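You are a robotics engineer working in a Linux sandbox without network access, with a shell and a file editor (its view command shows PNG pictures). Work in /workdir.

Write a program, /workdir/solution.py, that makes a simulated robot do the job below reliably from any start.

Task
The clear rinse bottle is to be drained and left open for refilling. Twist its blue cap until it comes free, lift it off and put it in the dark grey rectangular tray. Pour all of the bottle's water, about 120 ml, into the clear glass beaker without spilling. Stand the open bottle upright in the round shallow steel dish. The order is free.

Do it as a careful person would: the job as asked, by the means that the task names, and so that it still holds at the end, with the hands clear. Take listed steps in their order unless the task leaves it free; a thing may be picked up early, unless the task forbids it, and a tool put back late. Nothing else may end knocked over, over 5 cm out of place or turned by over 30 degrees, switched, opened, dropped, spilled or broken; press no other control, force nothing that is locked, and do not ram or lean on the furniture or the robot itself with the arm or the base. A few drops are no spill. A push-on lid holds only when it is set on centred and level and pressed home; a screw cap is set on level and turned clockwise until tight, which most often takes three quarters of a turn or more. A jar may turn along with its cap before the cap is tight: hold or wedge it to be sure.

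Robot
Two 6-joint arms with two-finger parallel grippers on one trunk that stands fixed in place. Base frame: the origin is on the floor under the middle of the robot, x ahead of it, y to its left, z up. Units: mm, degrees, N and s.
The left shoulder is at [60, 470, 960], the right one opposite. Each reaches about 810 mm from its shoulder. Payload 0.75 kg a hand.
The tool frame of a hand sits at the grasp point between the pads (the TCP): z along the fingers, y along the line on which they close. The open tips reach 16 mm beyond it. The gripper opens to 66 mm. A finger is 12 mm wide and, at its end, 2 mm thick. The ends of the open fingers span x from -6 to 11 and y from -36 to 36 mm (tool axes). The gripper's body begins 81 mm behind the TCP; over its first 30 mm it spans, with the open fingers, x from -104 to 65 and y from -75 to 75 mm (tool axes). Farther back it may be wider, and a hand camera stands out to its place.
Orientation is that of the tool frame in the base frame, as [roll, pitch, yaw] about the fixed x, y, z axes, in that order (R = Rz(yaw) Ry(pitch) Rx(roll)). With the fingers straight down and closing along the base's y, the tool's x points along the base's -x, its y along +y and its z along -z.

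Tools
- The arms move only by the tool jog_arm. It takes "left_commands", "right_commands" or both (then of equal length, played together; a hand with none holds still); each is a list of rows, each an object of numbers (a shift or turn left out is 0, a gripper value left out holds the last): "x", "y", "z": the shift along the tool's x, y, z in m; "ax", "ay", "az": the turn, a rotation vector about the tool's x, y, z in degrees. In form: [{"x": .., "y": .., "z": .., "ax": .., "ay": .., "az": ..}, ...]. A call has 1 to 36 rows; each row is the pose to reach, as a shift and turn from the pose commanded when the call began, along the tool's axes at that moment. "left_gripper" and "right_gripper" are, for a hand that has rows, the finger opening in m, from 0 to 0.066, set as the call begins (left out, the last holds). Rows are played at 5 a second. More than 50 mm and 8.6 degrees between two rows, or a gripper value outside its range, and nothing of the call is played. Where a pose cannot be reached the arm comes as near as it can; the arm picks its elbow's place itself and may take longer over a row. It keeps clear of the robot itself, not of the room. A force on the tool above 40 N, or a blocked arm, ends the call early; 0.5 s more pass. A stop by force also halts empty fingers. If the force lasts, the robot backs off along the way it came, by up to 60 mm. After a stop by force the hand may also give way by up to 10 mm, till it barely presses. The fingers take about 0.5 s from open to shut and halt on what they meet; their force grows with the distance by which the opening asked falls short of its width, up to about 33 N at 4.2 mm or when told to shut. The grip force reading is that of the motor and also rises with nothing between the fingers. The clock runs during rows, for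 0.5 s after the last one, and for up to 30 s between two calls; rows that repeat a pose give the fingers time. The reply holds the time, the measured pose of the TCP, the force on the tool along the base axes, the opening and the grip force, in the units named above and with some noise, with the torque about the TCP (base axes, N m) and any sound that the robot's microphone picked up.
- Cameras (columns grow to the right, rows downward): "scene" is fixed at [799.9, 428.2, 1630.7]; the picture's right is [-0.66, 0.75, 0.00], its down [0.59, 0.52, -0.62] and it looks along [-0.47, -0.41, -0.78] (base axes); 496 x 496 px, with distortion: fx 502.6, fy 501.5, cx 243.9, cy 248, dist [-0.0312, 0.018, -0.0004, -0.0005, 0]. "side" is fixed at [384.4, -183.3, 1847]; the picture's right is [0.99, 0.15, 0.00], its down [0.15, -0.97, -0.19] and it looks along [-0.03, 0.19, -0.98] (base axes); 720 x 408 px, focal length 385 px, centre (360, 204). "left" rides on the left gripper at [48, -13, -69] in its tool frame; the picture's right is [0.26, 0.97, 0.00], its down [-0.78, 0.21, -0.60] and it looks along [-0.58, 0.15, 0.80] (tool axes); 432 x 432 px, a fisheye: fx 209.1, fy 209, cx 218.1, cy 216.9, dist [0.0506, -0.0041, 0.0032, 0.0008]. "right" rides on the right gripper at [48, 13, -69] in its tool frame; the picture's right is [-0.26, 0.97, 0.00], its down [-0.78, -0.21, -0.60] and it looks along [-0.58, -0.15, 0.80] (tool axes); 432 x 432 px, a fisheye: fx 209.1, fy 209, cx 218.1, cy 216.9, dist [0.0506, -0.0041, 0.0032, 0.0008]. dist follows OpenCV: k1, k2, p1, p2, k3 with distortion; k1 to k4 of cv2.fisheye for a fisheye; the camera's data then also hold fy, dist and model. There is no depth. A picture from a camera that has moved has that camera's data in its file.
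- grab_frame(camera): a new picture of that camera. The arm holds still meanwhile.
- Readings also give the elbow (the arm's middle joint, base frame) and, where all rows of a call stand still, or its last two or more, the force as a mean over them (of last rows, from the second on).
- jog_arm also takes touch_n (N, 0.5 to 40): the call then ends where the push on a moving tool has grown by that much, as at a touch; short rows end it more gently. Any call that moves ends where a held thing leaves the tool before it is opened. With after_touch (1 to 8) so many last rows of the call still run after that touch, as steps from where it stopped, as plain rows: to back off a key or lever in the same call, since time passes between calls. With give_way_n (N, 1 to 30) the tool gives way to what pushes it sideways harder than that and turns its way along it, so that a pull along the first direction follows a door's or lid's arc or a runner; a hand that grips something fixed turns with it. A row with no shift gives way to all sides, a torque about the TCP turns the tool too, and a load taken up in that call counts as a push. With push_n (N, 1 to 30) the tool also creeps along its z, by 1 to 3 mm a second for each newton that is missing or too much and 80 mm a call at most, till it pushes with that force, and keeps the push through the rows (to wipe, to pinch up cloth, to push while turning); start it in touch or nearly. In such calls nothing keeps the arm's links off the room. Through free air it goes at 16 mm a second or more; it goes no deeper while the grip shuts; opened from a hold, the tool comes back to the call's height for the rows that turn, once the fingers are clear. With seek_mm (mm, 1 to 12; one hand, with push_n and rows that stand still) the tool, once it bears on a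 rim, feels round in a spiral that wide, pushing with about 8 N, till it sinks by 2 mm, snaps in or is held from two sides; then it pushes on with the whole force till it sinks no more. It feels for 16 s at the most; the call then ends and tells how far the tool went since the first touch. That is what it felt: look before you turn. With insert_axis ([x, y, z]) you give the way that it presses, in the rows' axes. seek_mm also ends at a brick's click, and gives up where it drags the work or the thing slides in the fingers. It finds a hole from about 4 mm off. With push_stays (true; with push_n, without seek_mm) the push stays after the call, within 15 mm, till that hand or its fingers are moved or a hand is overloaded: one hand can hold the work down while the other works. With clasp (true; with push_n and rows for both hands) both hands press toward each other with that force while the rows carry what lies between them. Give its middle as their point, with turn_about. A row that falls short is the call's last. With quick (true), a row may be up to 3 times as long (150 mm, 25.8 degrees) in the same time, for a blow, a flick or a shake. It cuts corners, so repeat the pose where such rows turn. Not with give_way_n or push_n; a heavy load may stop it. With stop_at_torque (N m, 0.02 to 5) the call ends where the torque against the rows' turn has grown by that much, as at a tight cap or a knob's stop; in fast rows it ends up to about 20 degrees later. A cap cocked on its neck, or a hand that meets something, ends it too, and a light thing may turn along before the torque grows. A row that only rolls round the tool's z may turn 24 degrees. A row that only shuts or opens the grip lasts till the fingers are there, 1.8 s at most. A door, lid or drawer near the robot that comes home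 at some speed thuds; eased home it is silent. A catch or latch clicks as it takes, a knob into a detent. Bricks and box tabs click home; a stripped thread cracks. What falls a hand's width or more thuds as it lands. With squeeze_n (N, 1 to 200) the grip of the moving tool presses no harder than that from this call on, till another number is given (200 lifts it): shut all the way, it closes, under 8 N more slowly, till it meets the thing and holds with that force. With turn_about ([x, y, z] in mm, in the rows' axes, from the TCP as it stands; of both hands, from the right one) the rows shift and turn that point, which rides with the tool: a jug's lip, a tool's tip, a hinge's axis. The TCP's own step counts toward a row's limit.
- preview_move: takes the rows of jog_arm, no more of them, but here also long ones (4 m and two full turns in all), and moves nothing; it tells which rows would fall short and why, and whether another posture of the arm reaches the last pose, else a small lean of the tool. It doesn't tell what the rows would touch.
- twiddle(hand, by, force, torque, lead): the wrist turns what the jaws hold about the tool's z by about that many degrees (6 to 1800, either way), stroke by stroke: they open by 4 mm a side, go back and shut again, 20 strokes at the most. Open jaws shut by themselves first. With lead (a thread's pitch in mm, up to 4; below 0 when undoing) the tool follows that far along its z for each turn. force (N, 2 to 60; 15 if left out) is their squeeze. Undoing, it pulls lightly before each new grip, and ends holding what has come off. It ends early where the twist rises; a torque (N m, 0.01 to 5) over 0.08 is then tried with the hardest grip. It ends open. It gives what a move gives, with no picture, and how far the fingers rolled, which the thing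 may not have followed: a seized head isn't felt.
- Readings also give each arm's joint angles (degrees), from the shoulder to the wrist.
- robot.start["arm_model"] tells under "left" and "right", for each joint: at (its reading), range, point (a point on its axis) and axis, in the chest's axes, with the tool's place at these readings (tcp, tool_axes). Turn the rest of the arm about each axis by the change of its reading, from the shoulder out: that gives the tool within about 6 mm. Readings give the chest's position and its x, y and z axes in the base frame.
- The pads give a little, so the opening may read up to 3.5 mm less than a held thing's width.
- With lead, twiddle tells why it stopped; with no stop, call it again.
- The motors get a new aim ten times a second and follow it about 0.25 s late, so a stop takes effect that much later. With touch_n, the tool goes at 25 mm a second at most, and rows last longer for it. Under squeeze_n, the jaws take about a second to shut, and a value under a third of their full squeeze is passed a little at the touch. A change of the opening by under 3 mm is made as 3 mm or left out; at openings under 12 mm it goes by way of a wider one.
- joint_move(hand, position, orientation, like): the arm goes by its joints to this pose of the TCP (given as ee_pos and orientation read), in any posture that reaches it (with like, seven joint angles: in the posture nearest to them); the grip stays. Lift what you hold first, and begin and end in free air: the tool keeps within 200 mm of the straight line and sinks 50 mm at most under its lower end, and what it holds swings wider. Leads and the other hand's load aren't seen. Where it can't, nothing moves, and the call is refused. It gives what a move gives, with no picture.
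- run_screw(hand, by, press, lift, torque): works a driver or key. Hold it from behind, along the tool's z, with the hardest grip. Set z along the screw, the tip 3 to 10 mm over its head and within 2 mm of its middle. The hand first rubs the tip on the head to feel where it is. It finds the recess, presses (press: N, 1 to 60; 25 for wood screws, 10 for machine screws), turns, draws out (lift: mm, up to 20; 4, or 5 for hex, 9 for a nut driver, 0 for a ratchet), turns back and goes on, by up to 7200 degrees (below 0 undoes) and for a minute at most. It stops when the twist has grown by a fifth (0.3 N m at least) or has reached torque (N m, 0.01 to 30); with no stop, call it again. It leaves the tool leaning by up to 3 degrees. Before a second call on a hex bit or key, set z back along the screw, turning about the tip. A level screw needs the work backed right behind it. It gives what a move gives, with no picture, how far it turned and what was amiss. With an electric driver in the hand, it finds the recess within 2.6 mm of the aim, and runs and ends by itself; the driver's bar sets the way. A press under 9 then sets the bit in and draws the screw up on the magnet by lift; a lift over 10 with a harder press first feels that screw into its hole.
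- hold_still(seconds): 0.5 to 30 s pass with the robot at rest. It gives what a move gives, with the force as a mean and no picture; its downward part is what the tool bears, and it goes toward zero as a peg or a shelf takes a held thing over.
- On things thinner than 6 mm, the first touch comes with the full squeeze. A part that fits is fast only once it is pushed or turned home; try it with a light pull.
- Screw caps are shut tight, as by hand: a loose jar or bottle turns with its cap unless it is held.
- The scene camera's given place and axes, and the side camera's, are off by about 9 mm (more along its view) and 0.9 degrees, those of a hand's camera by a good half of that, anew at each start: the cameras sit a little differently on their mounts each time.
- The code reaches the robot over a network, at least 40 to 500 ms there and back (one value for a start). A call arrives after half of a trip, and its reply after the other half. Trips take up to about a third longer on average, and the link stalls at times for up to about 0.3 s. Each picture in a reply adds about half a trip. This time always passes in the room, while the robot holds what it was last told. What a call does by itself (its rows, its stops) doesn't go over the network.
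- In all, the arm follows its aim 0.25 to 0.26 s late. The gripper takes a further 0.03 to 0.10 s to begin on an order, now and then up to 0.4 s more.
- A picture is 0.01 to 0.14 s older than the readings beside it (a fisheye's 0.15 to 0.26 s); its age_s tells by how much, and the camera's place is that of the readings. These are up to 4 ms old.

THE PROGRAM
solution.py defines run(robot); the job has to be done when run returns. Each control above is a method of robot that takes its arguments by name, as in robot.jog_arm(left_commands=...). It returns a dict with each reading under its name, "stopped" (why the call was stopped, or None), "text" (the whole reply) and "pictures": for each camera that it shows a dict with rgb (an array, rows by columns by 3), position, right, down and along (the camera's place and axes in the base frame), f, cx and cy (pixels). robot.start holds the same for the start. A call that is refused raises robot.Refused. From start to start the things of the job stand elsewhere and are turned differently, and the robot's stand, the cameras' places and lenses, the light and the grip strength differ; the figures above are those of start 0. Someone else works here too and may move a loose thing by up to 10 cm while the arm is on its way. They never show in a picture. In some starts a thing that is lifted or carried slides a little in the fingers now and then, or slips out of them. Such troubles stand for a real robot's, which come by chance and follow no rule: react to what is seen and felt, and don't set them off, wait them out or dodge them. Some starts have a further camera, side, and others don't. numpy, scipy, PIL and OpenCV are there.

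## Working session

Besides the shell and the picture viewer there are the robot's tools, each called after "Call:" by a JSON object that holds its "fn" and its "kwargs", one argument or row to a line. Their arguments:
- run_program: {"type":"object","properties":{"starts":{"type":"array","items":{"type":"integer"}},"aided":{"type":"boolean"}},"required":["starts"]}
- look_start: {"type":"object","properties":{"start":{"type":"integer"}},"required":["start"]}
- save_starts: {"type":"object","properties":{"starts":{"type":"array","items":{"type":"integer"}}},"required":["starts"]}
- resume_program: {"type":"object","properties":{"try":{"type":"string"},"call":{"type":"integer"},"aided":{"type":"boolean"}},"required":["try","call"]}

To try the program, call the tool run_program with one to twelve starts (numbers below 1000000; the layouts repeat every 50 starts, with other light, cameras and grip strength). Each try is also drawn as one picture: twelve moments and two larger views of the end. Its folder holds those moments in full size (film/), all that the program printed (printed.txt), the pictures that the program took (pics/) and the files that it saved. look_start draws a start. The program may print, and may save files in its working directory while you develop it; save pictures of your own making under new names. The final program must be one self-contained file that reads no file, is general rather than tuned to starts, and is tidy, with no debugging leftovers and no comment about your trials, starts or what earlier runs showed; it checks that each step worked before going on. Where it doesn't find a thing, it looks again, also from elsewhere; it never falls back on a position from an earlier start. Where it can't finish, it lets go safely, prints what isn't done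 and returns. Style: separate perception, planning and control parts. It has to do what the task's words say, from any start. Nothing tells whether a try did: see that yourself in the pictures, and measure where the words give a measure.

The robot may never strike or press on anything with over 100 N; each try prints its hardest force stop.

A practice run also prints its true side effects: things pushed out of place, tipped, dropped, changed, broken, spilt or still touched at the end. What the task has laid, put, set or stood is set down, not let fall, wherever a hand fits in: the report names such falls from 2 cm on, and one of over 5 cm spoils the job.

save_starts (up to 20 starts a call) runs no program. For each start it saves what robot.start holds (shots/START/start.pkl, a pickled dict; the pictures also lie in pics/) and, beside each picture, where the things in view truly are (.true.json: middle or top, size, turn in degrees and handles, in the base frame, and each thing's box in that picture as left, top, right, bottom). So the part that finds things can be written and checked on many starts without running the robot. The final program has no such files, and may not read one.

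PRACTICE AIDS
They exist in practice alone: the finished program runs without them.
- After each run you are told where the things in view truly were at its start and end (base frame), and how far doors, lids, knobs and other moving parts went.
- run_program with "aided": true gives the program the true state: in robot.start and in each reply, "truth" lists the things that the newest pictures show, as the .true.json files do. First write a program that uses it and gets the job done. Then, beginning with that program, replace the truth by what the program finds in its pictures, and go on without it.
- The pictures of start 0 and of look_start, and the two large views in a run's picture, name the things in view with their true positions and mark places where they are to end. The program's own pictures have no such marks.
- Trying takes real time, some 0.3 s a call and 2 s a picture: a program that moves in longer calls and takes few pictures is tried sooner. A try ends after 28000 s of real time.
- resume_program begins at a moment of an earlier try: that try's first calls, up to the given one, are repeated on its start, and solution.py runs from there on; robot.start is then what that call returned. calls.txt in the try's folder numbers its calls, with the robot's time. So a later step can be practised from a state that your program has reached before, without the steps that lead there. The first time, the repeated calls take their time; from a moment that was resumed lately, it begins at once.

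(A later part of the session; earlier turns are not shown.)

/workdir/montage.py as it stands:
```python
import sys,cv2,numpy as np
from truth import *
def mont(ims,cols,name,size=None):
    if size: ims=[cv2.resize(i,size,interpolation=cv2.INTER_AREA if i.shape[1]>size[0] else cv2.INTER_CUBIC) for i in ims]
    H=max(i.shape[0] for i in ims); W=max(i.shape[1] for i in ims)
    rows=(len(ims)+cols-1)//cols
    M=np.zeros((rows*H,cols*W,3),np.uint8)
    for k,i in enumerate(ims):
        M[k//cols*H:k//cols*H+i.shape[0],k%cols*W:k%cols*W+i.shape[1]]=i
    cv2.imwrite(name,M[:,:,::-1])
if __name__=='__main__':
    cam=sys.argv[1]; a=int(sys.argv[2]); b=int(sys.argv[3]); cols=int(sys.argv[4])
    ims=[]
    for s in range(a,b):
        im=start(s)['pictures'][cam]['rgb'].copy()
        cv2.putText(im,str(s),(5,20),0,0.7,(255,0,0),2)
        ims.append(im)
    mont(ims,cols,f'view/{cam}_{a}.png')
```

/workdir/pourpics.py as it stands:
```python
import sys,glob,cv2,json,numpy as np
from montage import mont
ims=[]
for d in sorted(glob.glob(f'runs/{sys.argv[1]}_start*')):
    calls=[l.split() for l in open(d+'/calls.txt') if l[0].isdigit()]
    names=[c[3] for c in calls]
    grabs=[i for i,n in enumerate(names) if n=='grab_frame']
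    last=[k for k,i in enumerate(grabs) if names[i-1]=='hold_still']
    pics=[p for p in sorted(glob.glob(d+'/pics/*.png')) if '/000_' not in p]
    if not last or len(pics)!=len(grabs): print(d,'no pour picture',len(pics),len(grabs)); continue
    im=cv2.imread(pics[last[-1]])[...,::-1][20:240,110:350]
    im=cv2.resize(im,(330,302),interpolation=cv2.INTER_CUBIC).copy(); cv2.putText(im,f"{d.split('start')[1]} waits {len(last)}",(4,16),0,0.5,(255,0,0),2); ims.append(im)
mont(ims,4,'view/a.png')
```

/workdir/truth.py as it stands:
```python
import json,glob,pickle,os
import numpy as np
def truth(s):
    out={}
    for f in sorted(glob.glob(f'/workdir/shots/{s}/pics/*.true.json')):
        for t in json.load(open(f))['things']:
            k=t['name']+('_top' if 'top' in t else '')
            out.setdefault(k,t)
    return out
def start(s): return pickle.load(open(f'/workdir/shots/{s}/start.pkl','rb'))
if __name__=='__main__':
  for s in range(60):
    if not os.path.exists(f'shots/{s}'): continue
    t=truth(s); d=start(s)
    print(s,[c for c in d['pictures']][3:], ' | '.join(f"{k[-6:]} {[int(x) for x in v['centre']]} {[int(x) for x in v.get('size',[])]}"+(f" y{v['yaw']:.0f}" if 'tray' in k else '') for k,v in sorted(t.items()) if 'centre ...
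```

Call:
{"fn": "run_program", "kwargs": {
  "starts": [150,151,152,153,154,155,156,157,158,159,160,230]
}}

```text
start 150: the program ran to its end; ended at 320 s after 137 calls; force stops 0; side effects: none; picture: runs/047_start150/film.png
truly, at the start (base frame, mm): lab bottle middle [565.0, 152.0, 848.0], turned 143.0 degrees; cap middle [565.0, 152.0, 909.0], turned 143.0 degrees; cap tray top [406.0, -272.0, 784.0], turned 56.0 degrees; lab beaker middle [488.0, -69.0, 827.0], turned 88.0 degrees; nut dish top [442.0, 316.0, 794.0], turned -30.0 degrees; steel parts dish middle [442.0, 316.0, 801.0], turned -30.0 degrees; cap tray middle [406.0, -272.0, 792.0], turned 56.0 degrees
truly, at the end (base frame, mm): lab bottle middle [445.0, 312.0, 862.0], turned 149.0 degrees; cap middle [409.0, -270.0, 797.0], turned 116.0 degrees; cap tray top [406.0, -272.0, 784.0], turned 56.0 degrees; lab beaker middle [488.0, -69.0, 827.0], turned 88.0 degrees; nut dish top [442.0, 316.0, 794.0], turned -29.0 degrees; steel parts dish middle [442.0, 316.0, 801.0], turned -29.0 degrees; cap tray middle [406.0, -272.0, 792.0], turned 56.0 degrees; felt wiping block middle [640.0, 290.0, 789.0], turned -80.0 degrees; suspension bush middle [650.0, 410.0, 800.0], turned -90.0 degrees; suspension bush middle [650.0, 475.0, 800.0], turned -90.0 degrees; left bench drawer middle [479.0, 400.0, 673.0], slid to 0.0 (shut 0.0, open 340.0); suspension bush middle [650.0, 540.0, 800.0], turned -90.0 degrees; nut driver middle [630.0, -200.0, 795.0], turned -82.0 degrees; scan button middle [660.0, -495.0, 819.0], slid to -0.0 (shut 0.0, open 3.0); barcode scanner middle [660.0, -470.0, 798.0], turned -90.0 degrees
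truly, parts that move: scan button slides from 0 (shut) to 3 (open) mm: -0 at the start, -0 to -0 on the way, -0 at the end; right bench drawer slides from 0 (shut) to 340 (open) mm: 0 at the start, 0 to 0 on the way, 0 at the end; left bench drawer slides from 0 (shut) to 340 (open) mm: 0 at the start, 0 to 0 on the way, 0 at the end; parts scale tare button slides from 0 (shut) to 2 (open) mm: -0 at the start, -0 to -0 on the way, -0 at the end
Done: the cap is in the tray, the water in the beaker and the open bottle in the dish.

start 151: the program ran to its end; ended at 280 s after 122 calls; force stops 0; side effects: none; picture: runs/047_start151/film.png
truly, at the start (base frame, mm): lab bottle middle [358.0, 122.0, 848.0], turned 95.0 degrees; cap middle [358.0, 122.0, 909.0], turned 95.0 degrees; cap tray top [366.0, -388.0, 784.0], turned 93.0 degrees; lab beaker middle [380.0, -57.0, 827.0], turned -54.0 degrees; nut dish top [397.0, 331.0, 794.0], turned -176.0 degrees; steel parts dish middle [397.0, 331.0, 801.0], turned -176.0 degrees; felt wiping block middle [590.0, 240.0, 789.0], turned -80.0 degrees; cap tray middle [366.0, -388.0, 792.0], turned 93.0 degrees; suspension bush middle [600.0, 360.0, 800.0], turned -90.0 degrees
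truly, at the end (base frame, mm): lab bottle middle [397.0, 333.0, 862.0], turned 145.0 degrees; cap middle [367.0, -388.0, 797.0], turned 66.0 degrees; cap tray top [366.0, -388.0, 784.0], turned 93.0 degrees; lab beaker middle [380.0, -57.0, 827.0], turned -54.0 degrees; nut dish top [397.0, 331.0, 794.0], turned -176.0 degrees; steel parts dish middle [397.0, 331.0, 801.0], turned -176.0 degrees; cap tray middle [366.0, -388.0, 792.0], turned 93.0 degrees; suspension bush middle [600.0, 360.0, 800.0], turned -90.0 degrees; suspension bush middle [600.0, 425.0, 800.0], turned -90.0 degrees; felt wiping block middle [590.0, 240.0, 789.0], turned -80.0 degrees; nut driver middle [580.0, -250.0, 795.0], turned -82.0 degrees; suspension bush middle [600.0, 490.0, 800.0], turned -90.0 degrees; left bench drawer middle [429.0, 350.0, 673.0], slid to 0.0 (shut 0.0, open 340.0); scan button middle [610.0, -545.0, 819.0], slid to -0.0 (shut 0.0, open 3.0); barcode scanner middle [610.0, -519.0, 798.0], turned -90.0 degrees; torch middle [710.0, -250.0, 802.0], turned -96.0 degrees
truly, parts that move: scan button slides from 0 (shut) to 3 (open) mm: -0 at the start, -0 to -0 on the way, -0 at the end; right bench drawer slides from 0 (shut) to 340 (open) mm: 0 at the start, 0 to 0 on the way, 0 at the end; left bench drawer slides from 0 (shut) to 340 (open) mm: 0 at the start, 0 to 0 on the way, 0 at the end; parts scale tare button slides from 0 (shut) to 2 (open) mm: -0 at the start, -0 to -0 on the way, -0 at the end
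Done: the cap is in the tray, the water in the beaker and the open bottle in the dish.

start 152: the program ran to its end; ended at 351 s after 151 calls; force stops 0; side effects: none; picture: runs/047_start152/film.png
truly, at the start (base frame, mm): lab bottle middle [476.0, 5.0, 848.0], turned 1.0 degrees; cap middle [476.0, 5.0, 909.0], turned 1.0 degrees; cap tray top [470.0, -357.0, 784.0], turned 87.0 degrees; lab beaker middle [436.0, -105.0, 827.0], turned 91.0 degrees; nut dish top [402.0, 303.0, 794.0], turned 16.0 degrees; steel parts dish middle [402.0, 303.0, 801.0], turned 16.0 degrees; cap tray middle [470.0, -357.0, 792.0], turned 87.0 degrees; nut driver middle [630.0, -250.0, 795.0], turned -82.0 degrees; right bench drawer middle [479.0, -250.0, 673.0], slid to 0.0 (shut 0.0, open 340.0)
truly, at the end (base frame, mm): lab bottle middle [403.0, 298.0, 862.0], turned -3.0 degrees; cap middle [471.0, -358.0, 797.0], turned -39.0 degrees; cap tray top [470.0, -357.0, 784.0], turned 87.0 degrees; lab beaker middle [436.0, -105.0, 827.0], turned 91.0 degrees; nut dish top [402.0, 303.0, 794.0], turned 16.0 degrees; steel parts dish middle [402.0, 303.0, 801.0], turned 16.0 degrees; cap tray middle [470.0, -357.0, 792.0], turned 87.0 degrees; suspension bush middle [650.0, 360.0, 800.0], turned -90.0 degrees; felt wiping block middle [640.0, 240.0, 789.0], turned -80.0 degrees; suspension bush middle [650.0, 425.0, 800.0], turned -90.0 degrees; nut driver middle [630.0, -250.0, 795.0], turned -82.0 degrees; left bench drawer middle [479.0, 350.0, 673.0], slid to 0.0 (shut 0.0, open 340.0); suspension bush middle [650.0, 490.0, 800.0], turned -90.0 degrees; scan button middle [660.0, -545.0, 819.0], slid to -0.0 (shut 0.0, open 3.0); right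 bench drawer middle [479.0, -250.0, 673.0], slid to 0.0 (shut 0.0, open 340.0); barcode scanner middle [660.0, -519.0, 798.0], turned -90.0 degrees
truly, parts that move: right bench drawer slides from 0 (shut) to 340 (open) mm: 0 at the start, 0 to 0 on the way, 0 at the end; scan button slides from 0 (shut) to 3 (open) mm: -0 at the start, -0 to -0 on the way, -0 at the end; left bench drawer slides from 0 (shut) to 340 (open) mm: 0 at the start, 0 to 0 on the way, 0 at the end
take_bottle: the left arm was stopped in row 14 (left hand): the held thing left the tool
Done: the cap is in the tray, the water in the beaker and the open bottle in the dish.

start 153: the program ran to its end; ended at 354 s after 155 calls; force stops 0; side effects: none; picture: runs/047_start153/film.png
truly, at the start (base frame, mm): lab bottle middle [415.0, 86.0, 848.0], turned -10.0 degrees; cap middle [415.0, 86.0, 909.0], turned -10.0 degrees; cap tray top [381.0, -330.0, 784.0], turned -78.0 degrees; lab beaker middle [509.0, -79.0, 827.0], turned -174.0 degrees; nut dish top [340.0, 291.0, 794.0], turned 173.0 degrees; steel parts dish middle [340.0, 291.0, 801.0], turned 173.0 degrees; cap tray middle [381.0, -330.0, 792.0], turned -78.0 degrees; index card middle [610.0, -30.0, 781.0], turned -87.0 degrees; felt wiping block middle [590.0, 240.0, 789.0], turned -80.0 degrees
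truly, at the end (base frame, mm): lab bottle middle [340.0, 283.0, 862.0], turned -34.0 degrees; cap middle [383.0, -331.0, 797.0], turned -26.0 degrees; cap tray top [381.0, -330.0, 784.0], turned -78.0 degrees; lab beaker middle [477.0, -6.0, 827.0], turned -173.0 degrees; nut dish top [340.0, 291.0, 794.0], turned 173.0 degrees; steel parts dish middle [340.0, 291.0, 801.0], turned 173.0 degrees; cap tray middle [381.0, -330.0, 792.0], turned -78.0 degrees; nut driver middle [580.0, -250.0, 795.0], turned -82.0 degrees; felt wiping block middle [590.0, 240.0, 789.0], turned -80.0 degrees; suspension bush middle [600.0, 360.0, 800.0], turned -90.0 degrees; suspension bush middle [600.0, 425.0, 800.0], turned -90.0 degrees; left bench drawer middle [429.0, 350.0, 673.0], slid to 0.0 (shut 0.0, open 340.0); scan button middle [610.0, -545.0, 819.0], slid to -0.0 (shut 0.0, open 3.0); barcode scanner middle [610.0, -519.0, 798.0], turned -90.0 degrees; suspension bush middle [600.0, 490.0, 800.0], turned -90.0 degrees; torch middle [710.0, -250.0, 802.0], turned -96.0 degrees
truly, parts that move: scan button slides from 0 (shut) to 3 (open) mm: -0 at the start, -0 to -0 on the way, -0 at the end; right bench drawer slides from 0 (shut) to 340 (open) mm: 0 at the start, 0 to 0 on the way, 0 at the end; left bench drawer slides from 0 (shut) to 340 (open) mm: 0 at the start, 0 to 0 on the way, 0 at the end; parts scale tare button slides from 0 (shut) to 2 (open) mm: -0 at the start, -0 to -0 on the way, -0 at the end
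pour: the beaker is not where it was
Done: the cap is in the tray, the water in the beaker and the open bottle in the dish.

start 154: the program ran to its end; ended at 283 s after 128 calls; force stops 0; side effects: none; picture: runs/047_start154/film.png
truly, at the start (base frame, mm): lab bottle middle [446.0, 65.0, 848.0], turned 158.0 degrees; cap middle [446.0, 65.0, 909.0], turned 158.0 degrees; cap tray top [405.0, -329.0, 784.0], turned 95.0 degrees; lab beaker middle [385.0, -79.0, 827.0], turned -37.0 degrees; nut dish top [468.0, 234.0, 794.0], turned -102.0 degrees; steel parts dish middle [468.0, 234.0, 801.0], turned -102.0 degrees; cap tray middle [405.0, -329.0, 792.0], turned 95.0 degrees
truly, at the end (base frame, mm): lab bottle middle [467.0, 240.0, 862.0], turned 171.0 degrees; cap middle [406.0, -329.0, 797.0], turned 128.0 degrees; cap tray top [405.0, -329.0, 784.0], turned 95.0 degrees; lab beaker middle [385.0, -79.0, 827.0], turned -37.0 degrees; nut dish top [468.0, 234.0, 794.0], turned -102.0 degrees; steel parts dish middle [468.0, 234.0, 801.0], turned -102.0 degrees; cap tray middle [405.0, -329.0, 792.0], turned 95.0 degrees; suspension bush middle [650.0, 310.0, 800.0], turned -90.0 degrees; felt wiping block middle [640.0, 190.0, 789.0], turned -80.0 degrees; suspension bush middle [650.0, 375.0, 800.0], turned -90.0 degrees; suspension bush middle [650.0, 440.0, 800.0], turned -90.0 degrees; nut driver middle [630.0, -300.0, 795.0], turned -82.0 degrees; left bench drawer middle [479.0, 300.0, 673.0], slid to 0.0 (shut 0.0, open 340.0); right bench drawer middle [479.0, -300.0, 673.0], slid to 0.0 (shut 0.0, open 340.0)
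truly, parts that move: right bench drawer slides from 0 (shut) to 340 (open) mm: 0 at the start, 0 to 0 on the way, 0 at the end; left bench drawer slides from 0 (shut) to 340 (open) mm: 0 at the start, 0 to 0 on the way, 0 at the end; scan button slides from 0 (shut) to 3 (open) mm: -0 at the start, -0 to -0 on the way, -0 at the end; parts scale tare button slides from 0 (shut) to 2 (open) mm: -0 at the start, -0 to -0 on the way, -0 at the end
Done: the cap is in the tray, the water in the beaker and the open bottle in the dish.

start 155: the program ran to its end; ended at 399 s after 174 calls; force stops 0; side effects: none; picture: runs/047_start155/film.png
truly, at the start (base frame, mm): lab bottle middle [374.0, -30.0, 848.0], turned 144.0 degrees; cap middle [374.0, -30.0, 909.0], turned 144.0 degrees; cap tray top [327.0, -394.0, 784.0], turned 84.0 degrees; lab beaker middle [429.0, -159.0, 827.0], turned 46.0 degrees; nut dish top [463.0, 280.0, 794.0], turned -2.0 degrees; cap tray middle [327.0, -394.0, 792.0], turned 84.0 degrees; steel parts dish middle [463.0, 280.0, 801.0], turned -2.0 degrees; nut driver middle [580.0, -300.0, 795.0], turned -82.0 degrees; felt wiping block middle [590.0, 190.0, 789.0], turned -80.0 degrees; index card middle [610.0, -80.0, 781.0], turned -87.0 degrees
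truly, at the end (base frame, mm): lab bottle middle [471.0, 273.0, 862.0], turned 176.0 degrees; cap middle [329.0, -394.0, 797.0], turned 118.0 degrees; cap tray top [327.0, -394.0, 784.0], turned 84.0 degrees; lab beaker middle [430.0, -159.0, 827.0], turned 59.0 degrees; nut dish top [463.0, 280.0, 794.0], turned -2.0 degrees; steel parts dish middle [463.0, 280.0, 801.0], turned -2.0 degrees; cap tray middle [327.0, -394.0, 792.0], turned 84.0 degrees; nut driver middle [580.0, -300.0, 795.0], turned -82.0 degrees; suspension bush middle [600.0, 310.0, 800.0], turned -90.0 degrees; suspension bush middle [600.0, 375.0, 800.0], turned -90.0 degrees; felt wiping block middle [590.0, 190.0, 789.0], turned -80.0 degrees; suspension bush middle [600.0, 440.0, 800.0], turned -90.0 degrees; right bench drawer middle [429.0, -300.0, 673.0], slid to 0.0 (shut 0.0, open 340.0); torch middle [710.0, -300.0, 802.0], turned -96.0 degrees; barcode scanner middle [610.0, -570.0, 798.0], turned -90.0 degrees; index card middle [610.0, -80.0, 781.0], turned -87.0 degrees
truly, parts that move: right bench drawer slides from 0 (shut) to 340 (open) mm: 0 at the start, 0 to 0 on the way, 0 at the end; scan button slides from 0 (shut) to 3 (open) mm: -0 at the start, -0 to -0 on the way, -0 at the end; left bench drawer slides from 0 (shut) to 340 (open) mm: 0 at the start, 0 to 0 on the way, 0 at the end; parts scale tare button slides from 0 (shut) to 2 (open) mm: -0 at the start, -0 to -0 on the way, -0 at the end; press lever turns from 0 (shut) to 110 (open) degrees: -0 at the start, -0 to -0 on the way, -0 at the end
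Done: the cap is in the tray, the water in the beaker and the open bottle in the dish.

start 156: the program ran to its end; ended at 345 s after 149 calls; force stops 0; side effects: none; picture: runs/047_start156/film.png
truly, at the start (base frame, mm): lab bottle middle [482.0, 15.0, 848.0], turned 168.0 degrees; cap middle [482.0, 15.0, 909.0], turned 168.0 degrees; cap tray top [388.0, -373.0, 784.0], turned -138.0 degrees; lab beaker middle [448.0, -103.0, 827.0], turned 68.0 degrees; nut dish top [361.0, 244.0, 794.0], turned 117.0 degrees; steel parts dish middle [361.0, 244.0, 801.0], turned 117.0 degrees; cap tray middle [388.0, -373.0, 792.0], turned -138.0 degrees; nut driver middle [580.0, -250.0, 795.0], turned -82.0 degrees; right bench drawer middle [429.0, -250.0, 673.0], slid to 0.0 (shut 0.0, open 340.0); index card middle [610.0, -30.0, 781.0], turned -87.0 degrees
truly, at the end (base frame, mm): lab bottle middle [361.0, 239.0, 862.0], turned 167.0 degrees; cap middle [390.0, -373.0, 797.0], turned 150.0 degrees; cap tray top [388.0, -373.0, 784.0], turned -138.0 degrees; lab beaker middle [444.0, -87.0, 827.0], turned 63.0 degrees; nut dish top [361.0, 244.0, 794.0], turned 117.0 degrees; steel parts dish middle [361.0, 244.0, 801.0], turned 117.0 degrees; cap tray middle [388.0, -373.0, 792.0], turned -138.0 degrees; felt wiping block middle [590.0, 240.0, 789.0], turned -80.0 degrees; nut driver middle [580.0, -250.0, 795.0], turned -82.0 degrees; suspension bush middle [600.0, 360.0, 800.0], turned -90.0 degrees; suspension bush middle [600.0, 425.0, 800.0], turned -90.0 degrees; left bench drawer middle [429.0, 350.0, 673.0], slid to 0.0 (shut 0.0, open 340.0); scan button middle [610.0, -545.0, 819.0], slid to -0.0 (shut 0.0, open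 3.0); barcode scanner middle [610.0, -519.0, 798.0], turned -90.0 degrees; suspension bush middle [600.0, 490.0, 800.0], turned -90.0 degrees; torch middle [710.0, -250.0, 802.0], turned -96.0 degrees
truly, parts that move: right bench drawer slides from 0 (shut) to 340 (open) mm: 0 at the start, 0 to 0 on the way, 0 at the end; scan button slides from 0 (shut) to 3 (open) mm: -0 at the start, -0 to -0 on the way, -0 at the end; left bench drawer slides from 0 (shut) to 340 (open) mm: 0 at the start, 0 to 0 on the way, 0 at the end; parts scale tare button slides from 0 (shut) to 2 (open) mm: -0 at the start, -0 to -0 on the way, -0 at the end
Done: the cap is in the tray, the water in the beaker and the open bottle in the dish.

start 157: the program ran to its end; ended at 283 s after 126 calls; force stops 0; side effects: none; picture: runs/047_start157/film.png
truly, at the start (base frame, mm): lab bottle middle [500.0, 105.0, 848.0], turned -46.0 degrees; cap middle [500.0, 105.0, 909.0], turned -46.0 degrees; cap tray top [416.0, -256.0, 784.0], turned 96.0 degrees; lab beaker middle [334.0, -55.0, 827.0], turned -27.0 degrees; nut dish top [409.0, 295.0, 794.0], turned 58.0 degrees; cap tray middle [416.0, -256.0, 792.0], turned 96.0 degrees; steel parts dish middle [409.0, 295.0, 801.0], turned 58.0 degrees; nut driver middle [580.0, -250.0, 795.0], turned -82.0 degrees
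truly, at the end (base frame, mm): lab bottle middle [416.0, 298.0, 862.0], turned -36.0 degrees; cap middle [417.0, -258.0, 797.0], turned -73.0 degrees; cap tray top [416.0, -256.0, 784.0], turned 96.0 degrees; lab beaker middle [334.0, -55.0, 827.0], turned -27.0 degrees; nut dish top [409.0, 295.0, 794.0], turned 58.0 degrees; steel parts dish middle [409.0, 295.0, 801.0], turned 58.0 degrees; cap tray middle [416.0, -256.0, 792.0], turned 96.0 degrees; suspension bush middle [600.0, 360.0, 800.0], turned -90.0 degrees; felt wiping block middle [590.0, 240.0, 789.0], turned -80.0 degrees; suspension bush middle [600.0, 425.0, 800.0], turned -90.0 degrees; nut driver middle [580.0, -250.0, 795.0], turned -82.0 degrees; suspension bush middle [600.0, 490.0, 800.0], turned -90.0 degrees; left bench drawer middle [429.0, 350.0, 673.0], slid to 0.0 (shut 0.0, open 340.0); scan button middle [610.0, -545.0, 819.0], slid to -0.0 (shut 0.0, open 3.0); barcode scanner middle [610.0, -520.0, 798.0], turned -90.0 degrees; torch middle [710.0, -250.0, 802.0], turned -96.0 degrees
truly, parts that move: right bench drawer slides from 0 (shut) to 340 (open) mm: 0 at the start, 0 to 0 on the way, 0 at the end; left bench drawer slides from 0 (shut) to 340 (open) mm: 0 at the start, 0 to 0 on the way, 0 at the end; scan button slides from 0 (shut) to 3 (open) mm: -0 at the start, -0 to -0 on the way, -0 at the end; parts scale tare button slides from 0 (shut) to 2 (open) mm: -0 at the start, -0 to -0 on the way, -0 at the end
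Done: the cap is in the tray, the water in the beaker and the open bottle in the dish.

start 158: the program ran to its end; ended at 434 s after 200 calls; force stops 0; side effects: none; picture: runs/047_start158/film.png
truly, at the start (base frame, mm): lab bottle middle [505.0, 18.0, 848.0], turned 37.0 degrees; cap middle [505.0, 18.0, 909.0], turned 37.0 degrees; cap tray top [471.0, -419.0, 784.0], turned 66.0 degrees; lab beaker middle [471.0, -213.0, 827.0], turned -109.0 degrees; nut dish top [403.0, 192.0, 794.0], turned -166.0 degrees; cap tray middle [471.0, -419.0, 792.0], turned 66.0 degrees; emergency stop button middle [714.0, 825.0, 1060.0], slid to 0.0 (shut 0.0, open 8.0); reset button middle [732.0, 810.0, 1150.0], slid to -0.0 (shut 0.0, open 4.0); nut driver middle [630.0, -300.0, 795.0], turned -82.0 degrees; call switch middle [728.0, 880.0, 975.0], turned to 0.0 degrees (shut 0.0, open 90.0); recall button middle [732.0, 880.0, 1150.0], slid to -0.0 (shut 0.0, open 4.0); right bench drawer middle [479.0, -300.0, 673.0], slid to 0.0 (shut 0.0, open 340.0); mains switch middle [728.0, 935.0, 1060.0], turned to 90.0 degrees (shut 0.0, open 90.0)
truly, at the end (base frame, mm): lab bottle middle [405.0, 190.0, 862.0], turned 43.0 degrees; cap middle [469.0, -420.0, 797.0], turned -6.0 degrees; cap tray top [471.0, -419.0, 784.0], turned 66.0 degrees; lab beaker middle [509.0, -168.0, 827.0], turned -113.0 degrees; nut dish top [403.0, 192.0, 794.0], turned -166.0 degrees; cap tray middle [471.0, -419.0, 792.0], turned 66.0 degrees; steel parts dish middle [403.0, 192.0, 801.0], turned -166.0 degrees; nut driver middle [630.0, -300.0, 795.0], turned -82.0 degrees; suspension bush middle [650.0, 310.0, 800.0], turned -90.0 degrees; suspension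 bush middle [650.0, 375.0, 800.0], turned -90.0 degrees; felt wiping block middle [640.0, 190.0, 789.0], turned -80.0 degrees; suspension bush middle [650.0, 440.0, 800.0], turned -90.0 degrees; right bench drawer middle [479.0, -300.0, 673.0], slid to 0.0 (shut 0.0, open 340.0); left bench drawer middle [479.0, 300.0, 673.0], slid to 0.0 (shut 0.0, open 340.0)
truly, parts that move: emergency stop button slides from 0 (shut) to 8 (open) mm: 0 at the start, 0 to 0 on the way, 0 at the end; reset button slides from 0 (shut) to 4 (open) mm: -0 at the start, -0 to -0 on the way, -0 at the end; call switch turns from 0 (shut) to 90 (open) degrees: 0 at the start, 0 to 0 on the way, 0 at the end; recall button slides from 0 (shut) to 4 (open) mm: -0 at the start, -0 to -0 on the way, -0 at the end; right bench drawer slides from 0 (shut) to 340 (open) mm: 0 at the start, 0 to 0 on the way, 0 at the end; mains switch turns from 0 (shut) to 90 (open) degrees: 90 at the start, 90 to 90 on the way, 90 at the end; left bench drawer slides from 0 (shut) to 340 (open) mm: 0 at the start, 0 to 0 on the way, 0 at the end; scan button slides from 0 (shut) to 3 (open) mm: -0 at the start, -0 to -0 on the way, -0 at the end
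pour: the beaker is not where it was
Done: the cap is in the tray, the water in the beaker and the open bottle in the dish.

start 159: the program ran to its end; ended at 373 s after 166 calls; force stops 0; side effects: none; picture: runs/047_start159/film.png
truly, at the start (base frame, mm): lab bottle middle [426.0, 74.0, 848.0], turned 90.0 degrees; cap middle [426.0, 74.0, 909.0], turned 90.0 degrees; cap tray top [336.0, -326.0, 784.0], turned -83.0 degrees; lab beaker middle [376.0, -67.0, 827.0], turned -94.0 degrees; nut dish top [383.0, 431.0, 794.0], turned 155.0 degrees; steel parts dish middle [383.0, 431.0, 801.0], turned 155.0 degrees; felt wiping block middle [590.0, 290.0, 789.0], turned -80.0 degrees; cap tray middle [336.0, -326.0, 792.0], turned -83.0 degrees; suspension bush middle [600.0, 410.0, 800.0], turned -90.0 degrees; nut driver middle [580.0, -200.0, 795.0], turned -82.0 degrees; left bench drawer middle [429.0, 400.0, 673.0], slid to 0.0 (shut 0.0, open 340.0); suspension bush middle [600.0, 475.0, 800.0], turned -90.0 degrees
truly, at the end (base frame, mm): lab bottle middle [380.0, 428.0, 862.0], turned 94.0 degrees; cap middle [337.0, -322.0, 797.0], turned 78.0 degrees; cap tray top [336.0, -326.0, 784.0], turned -83.0 degrees; lab beaker middle [376.0, -67.0, 827.0], turned -94.0 degrees; nut dish top [383.0, 431.0, 794.0], turned 155.0 degrees; steel parts dish middle [383.0, 431.0, 801.0], turned 155.0 degrees; cap tray middle [336.0, -326.0, 792.0], turned -83.0 degrees; suspension bush middle [600.0, 410.0, 800.0], turned -90.0 degrees; suspension bush middle [600.0, 475.0, 800.0], turned -90.0 degrees; suspension bush middle [600.0, 540.0, 800.0], turned -90.0 degrees; felt wiping block middle [590.0, 290.0, 789.0],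 turned -80.0 degrees; nut driver middle [580.0, -200.0, 795.0], turned -82.0 degrees; left bench drawer middle [429.0, 400.0, 673.0], slid to 0.0 (shut 0.0, open 340.0); scan button middle [610.0, -495.0, 819.0], slid to -0.0 (shut 0.0, open 3.0); barcode scanner middle [610.0, -470.0, 798.0], turned -90.0 degrees; parts scale tare button middle [744.0, 405.0, 799.0], slid to -0.0 (shut 0.0, open 2.0)
truly, parts that move: left bench drawer slides from 0 (shut) to 340 (open) mm: 0 at the start, 0 to 0 on the way, 0 at the end; scan button slides from 0 (shut) to 3 (open) mm: -0 at the start, -0 to -0 on the way, -0 at the end; right bench drawer slides from 0 (shut) to 340 (open) mm: 0 at the start, 0 to 0 on the way, 0 at the end; parts scale tare button slides from 0 (shut) to 2 (open) mm: -0 at the start, -0 to -0 on the way, -0 at the end
take_bottle: the bottle has slipped
Done: the cap is in the tray, the water in the beaker and the open bottle in the dish.

start 160: the program ran to its end; ended at 440 s after 205 calls; force stops 0; side effects: none; picture: runs/047_start160/film.png
truly, at the start (base frame, mm): lab bottle middle [413.0, 32.0, 848.0], turned -138.0 degrees; cap middle [413.0, 32.0, 909.0], turned -138.0 degrees; cap tray top [485.0, -351.0, 784.0], turned -89.0 degrees; lab beaker middle [420.0, -172.0, 827.0], turned -70.0 degrees; nut dish top [405.0, 231.0, 794.0], turned 165.0 degrees; steel parts dish middle [405.0, 231.0, 801.0], turned 165.0 degrees; cap tray middle [485.0, -351.0, 792.0], turned -89.0 degrees
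truly, at the end (base frame, mm): lab bottle middle [404.0, 231.0, 862.0], turned -117.0 degrees; cap middle [487.0, -352.0, 797.0], turned -162.0 degrees; cap tray top [485.0, -351.0, 784.0], turned -89.0 degrees; lab beaker middle [480.0, -188.0, 827.0], turned -69.0 degrees; nut dish top [405.0, 231.0, 794.0], turned 165.0 degrees; steel parts dish middle [405.0, 231.0, 801.0], turned 165.0 degrees; cap tray middle [485.0, -351.0, 792.0], turned -89.0 degrees; nut driver middle [630.0, -250.0, 795.0], turned -82.0 degrees; suspension bush middle [650.0, 360.0, 800.0], turned -90.0 degrees; felt wiping block middle [640.0, 240.0, 789.0], turned -80.0 degrees; suspension bush middle [650.0, 425.0, 800.0], turned -90.0 degrees; suspension bush middle [650.0, 490.0, 800.0], turned -90.0 degrees; right bench drawer middle [479.0, -250.0, 673.0], slid to 0.0 (shut 0.0, open 340.0); left bench drawer middle [479.0, 350.0, 673.0], slid to 0.0 (shut 0.0, open 340.0); scan button middle [660.0, -545.0, 819.0], slid to -0.0 (shut 0.0, open 3.0); barcode scanner middle [660.0, -520.0, 798.0], turned -90.0 degrees
truly, parts that move: right bench drawer slides from 0 (shut) to 340 (open) mm: 0 at the start, 0 to 0 on the way, 0 at the end; scan button slides from 0 (shut) to 3 (open) mm: -0 at the start, -0 to -0 on the way, -0 at the end; left bench drawer slides from 0 (shut) to 340 (open) mm: 0 at the start, 0 to 0 on the way, 0 at the end; parts scale tare button slides from 0 (shut) to 2 (open) mm: -0 at the start, -0 to -0 on the way, -0 at the end
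pour: the beaker is not where it was
Done: the cap is in the tray, the water in the beaker and the open bottle in the dish.

start 230: the program ran to its end; ended at 299 s after 128 calls; force stops 0; side effects: none; picture: runs/047_start230/film.png
truly, at the start (base frame, mm): lab bottle middle [375.0, 143.0, 848.0], turned 135.0 degrees; cap middle [375.0, 143.0, 909.0], turned 135.0 degrees; cap tray top [399.0, -370.0, 784.0], turned -48.0 degrees; lab beaker middle [431.0, -59.0, 827.0], turned 151.0 degrees; nut dish top [378.0, 296.0, 794.0], turned 5.0 degrees; steel parts dish middle [378.0, 296.0, 801.0], turned 5.0 degrees; cap tray middle [399.0, -370.0, 792.0], turned -48.0 degrees; index card middle [610.0, -30.0, 781.0], turned -87.0 degrees
truly, at the end (base frame, mm): lab bottle middle [379.0, 292.0, 862.0], turned 122.0 degrees; cap middle [399.0, -369.0, 797.0], turned 105.0 degrees; cap tray top [399.0, -370.0, 784.0], turned -48.0 degrees; lab beaker middle [431.0, -59.0, 827.0], turned 151.0 degrees; nut dish top [378.0, 296.0, 794.0], turned 6.0 degrees; steel parts dish middle [378.0, 296.0, 801.0], turned 6.0 degrees; cap tray middle [399.0, -370.0, 792.0], turned -48.0 degrees; suspension bush middle [600.0, 360.0, 800.0], turned -90.0 degrees; felt wiping block middle [590.0, 240.0, 789.0], turned -80.0 degrees; suspension bush middle [600.0, 425.0, 800.0], turned -90.0 degrees; nut driver middle [580.0, -250.0, 795.0], turned -82.0 degrees; suspension bush middle [600.0, 490.0, 800.0], turned -90.0 degrees; left bench drawer middle [429.0, 350.0, 673.0], slid to 0.0 (shut 0.0, open 340.0); scan button middle [610.0, -545.0, 819.0], slid to -0.0 (shut 0.0, open 3.0); barcode scanner middle [610.0, -519.0, 798.0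], turned -90.0 degrees; right bench drawer middle [429.0, -250.0, 673.0], slid to 0.0 (shut 0.0, open 340.0)
truly, parts that move: scan button slides from 0 (shut) to 3 (open) mm: -0 at the start, -0 to -0 on the way, -0 at the end; right bench drawer slides from 0 (shut) to 340 (open) mm: 0 at the start, 0 to 0 on the way, 0 at the end; left bench drawer slides from 0 (shut) to 340 (open) mm: 0 at the start, 0 to 0 on the way, 0 at the end; parts scale tare button slides from 0 (shut) to 2 (open) mm: -0 at the start, -0 to -0 on the way, -0 at the end
Done: the cap is in the tray, the water in the beaker and the open bottle in the dish.
```

```bash
cd /workdir; python3 pourpics.py 047; python3 - <<'EOF'
import cv2,glob
from montage import mont
ims=[]
for d in sorted(glob.glob('runs/047_start*')):
    im=cv2.imread(sorted(glob.glob(d+'/film/*.png'))[-1])[...,::-1]
    h,w=im.shape[:2]; im=cv2.resize(im[int(h*.15):int(h*.88),int(w*.1):],(330,268),interpolation=cv2.INTER_AREA).copy(); cv2.putText(im,d.split('start')[1],(4,16),0,0.55,(255,255,0),2); ims.append(im)
mont(ims,4,'view/b.png')
EOF
md5sum solution.py
```

```text
89557deb2b700f0b6e54af6fe8bf9a08  solution.py
```

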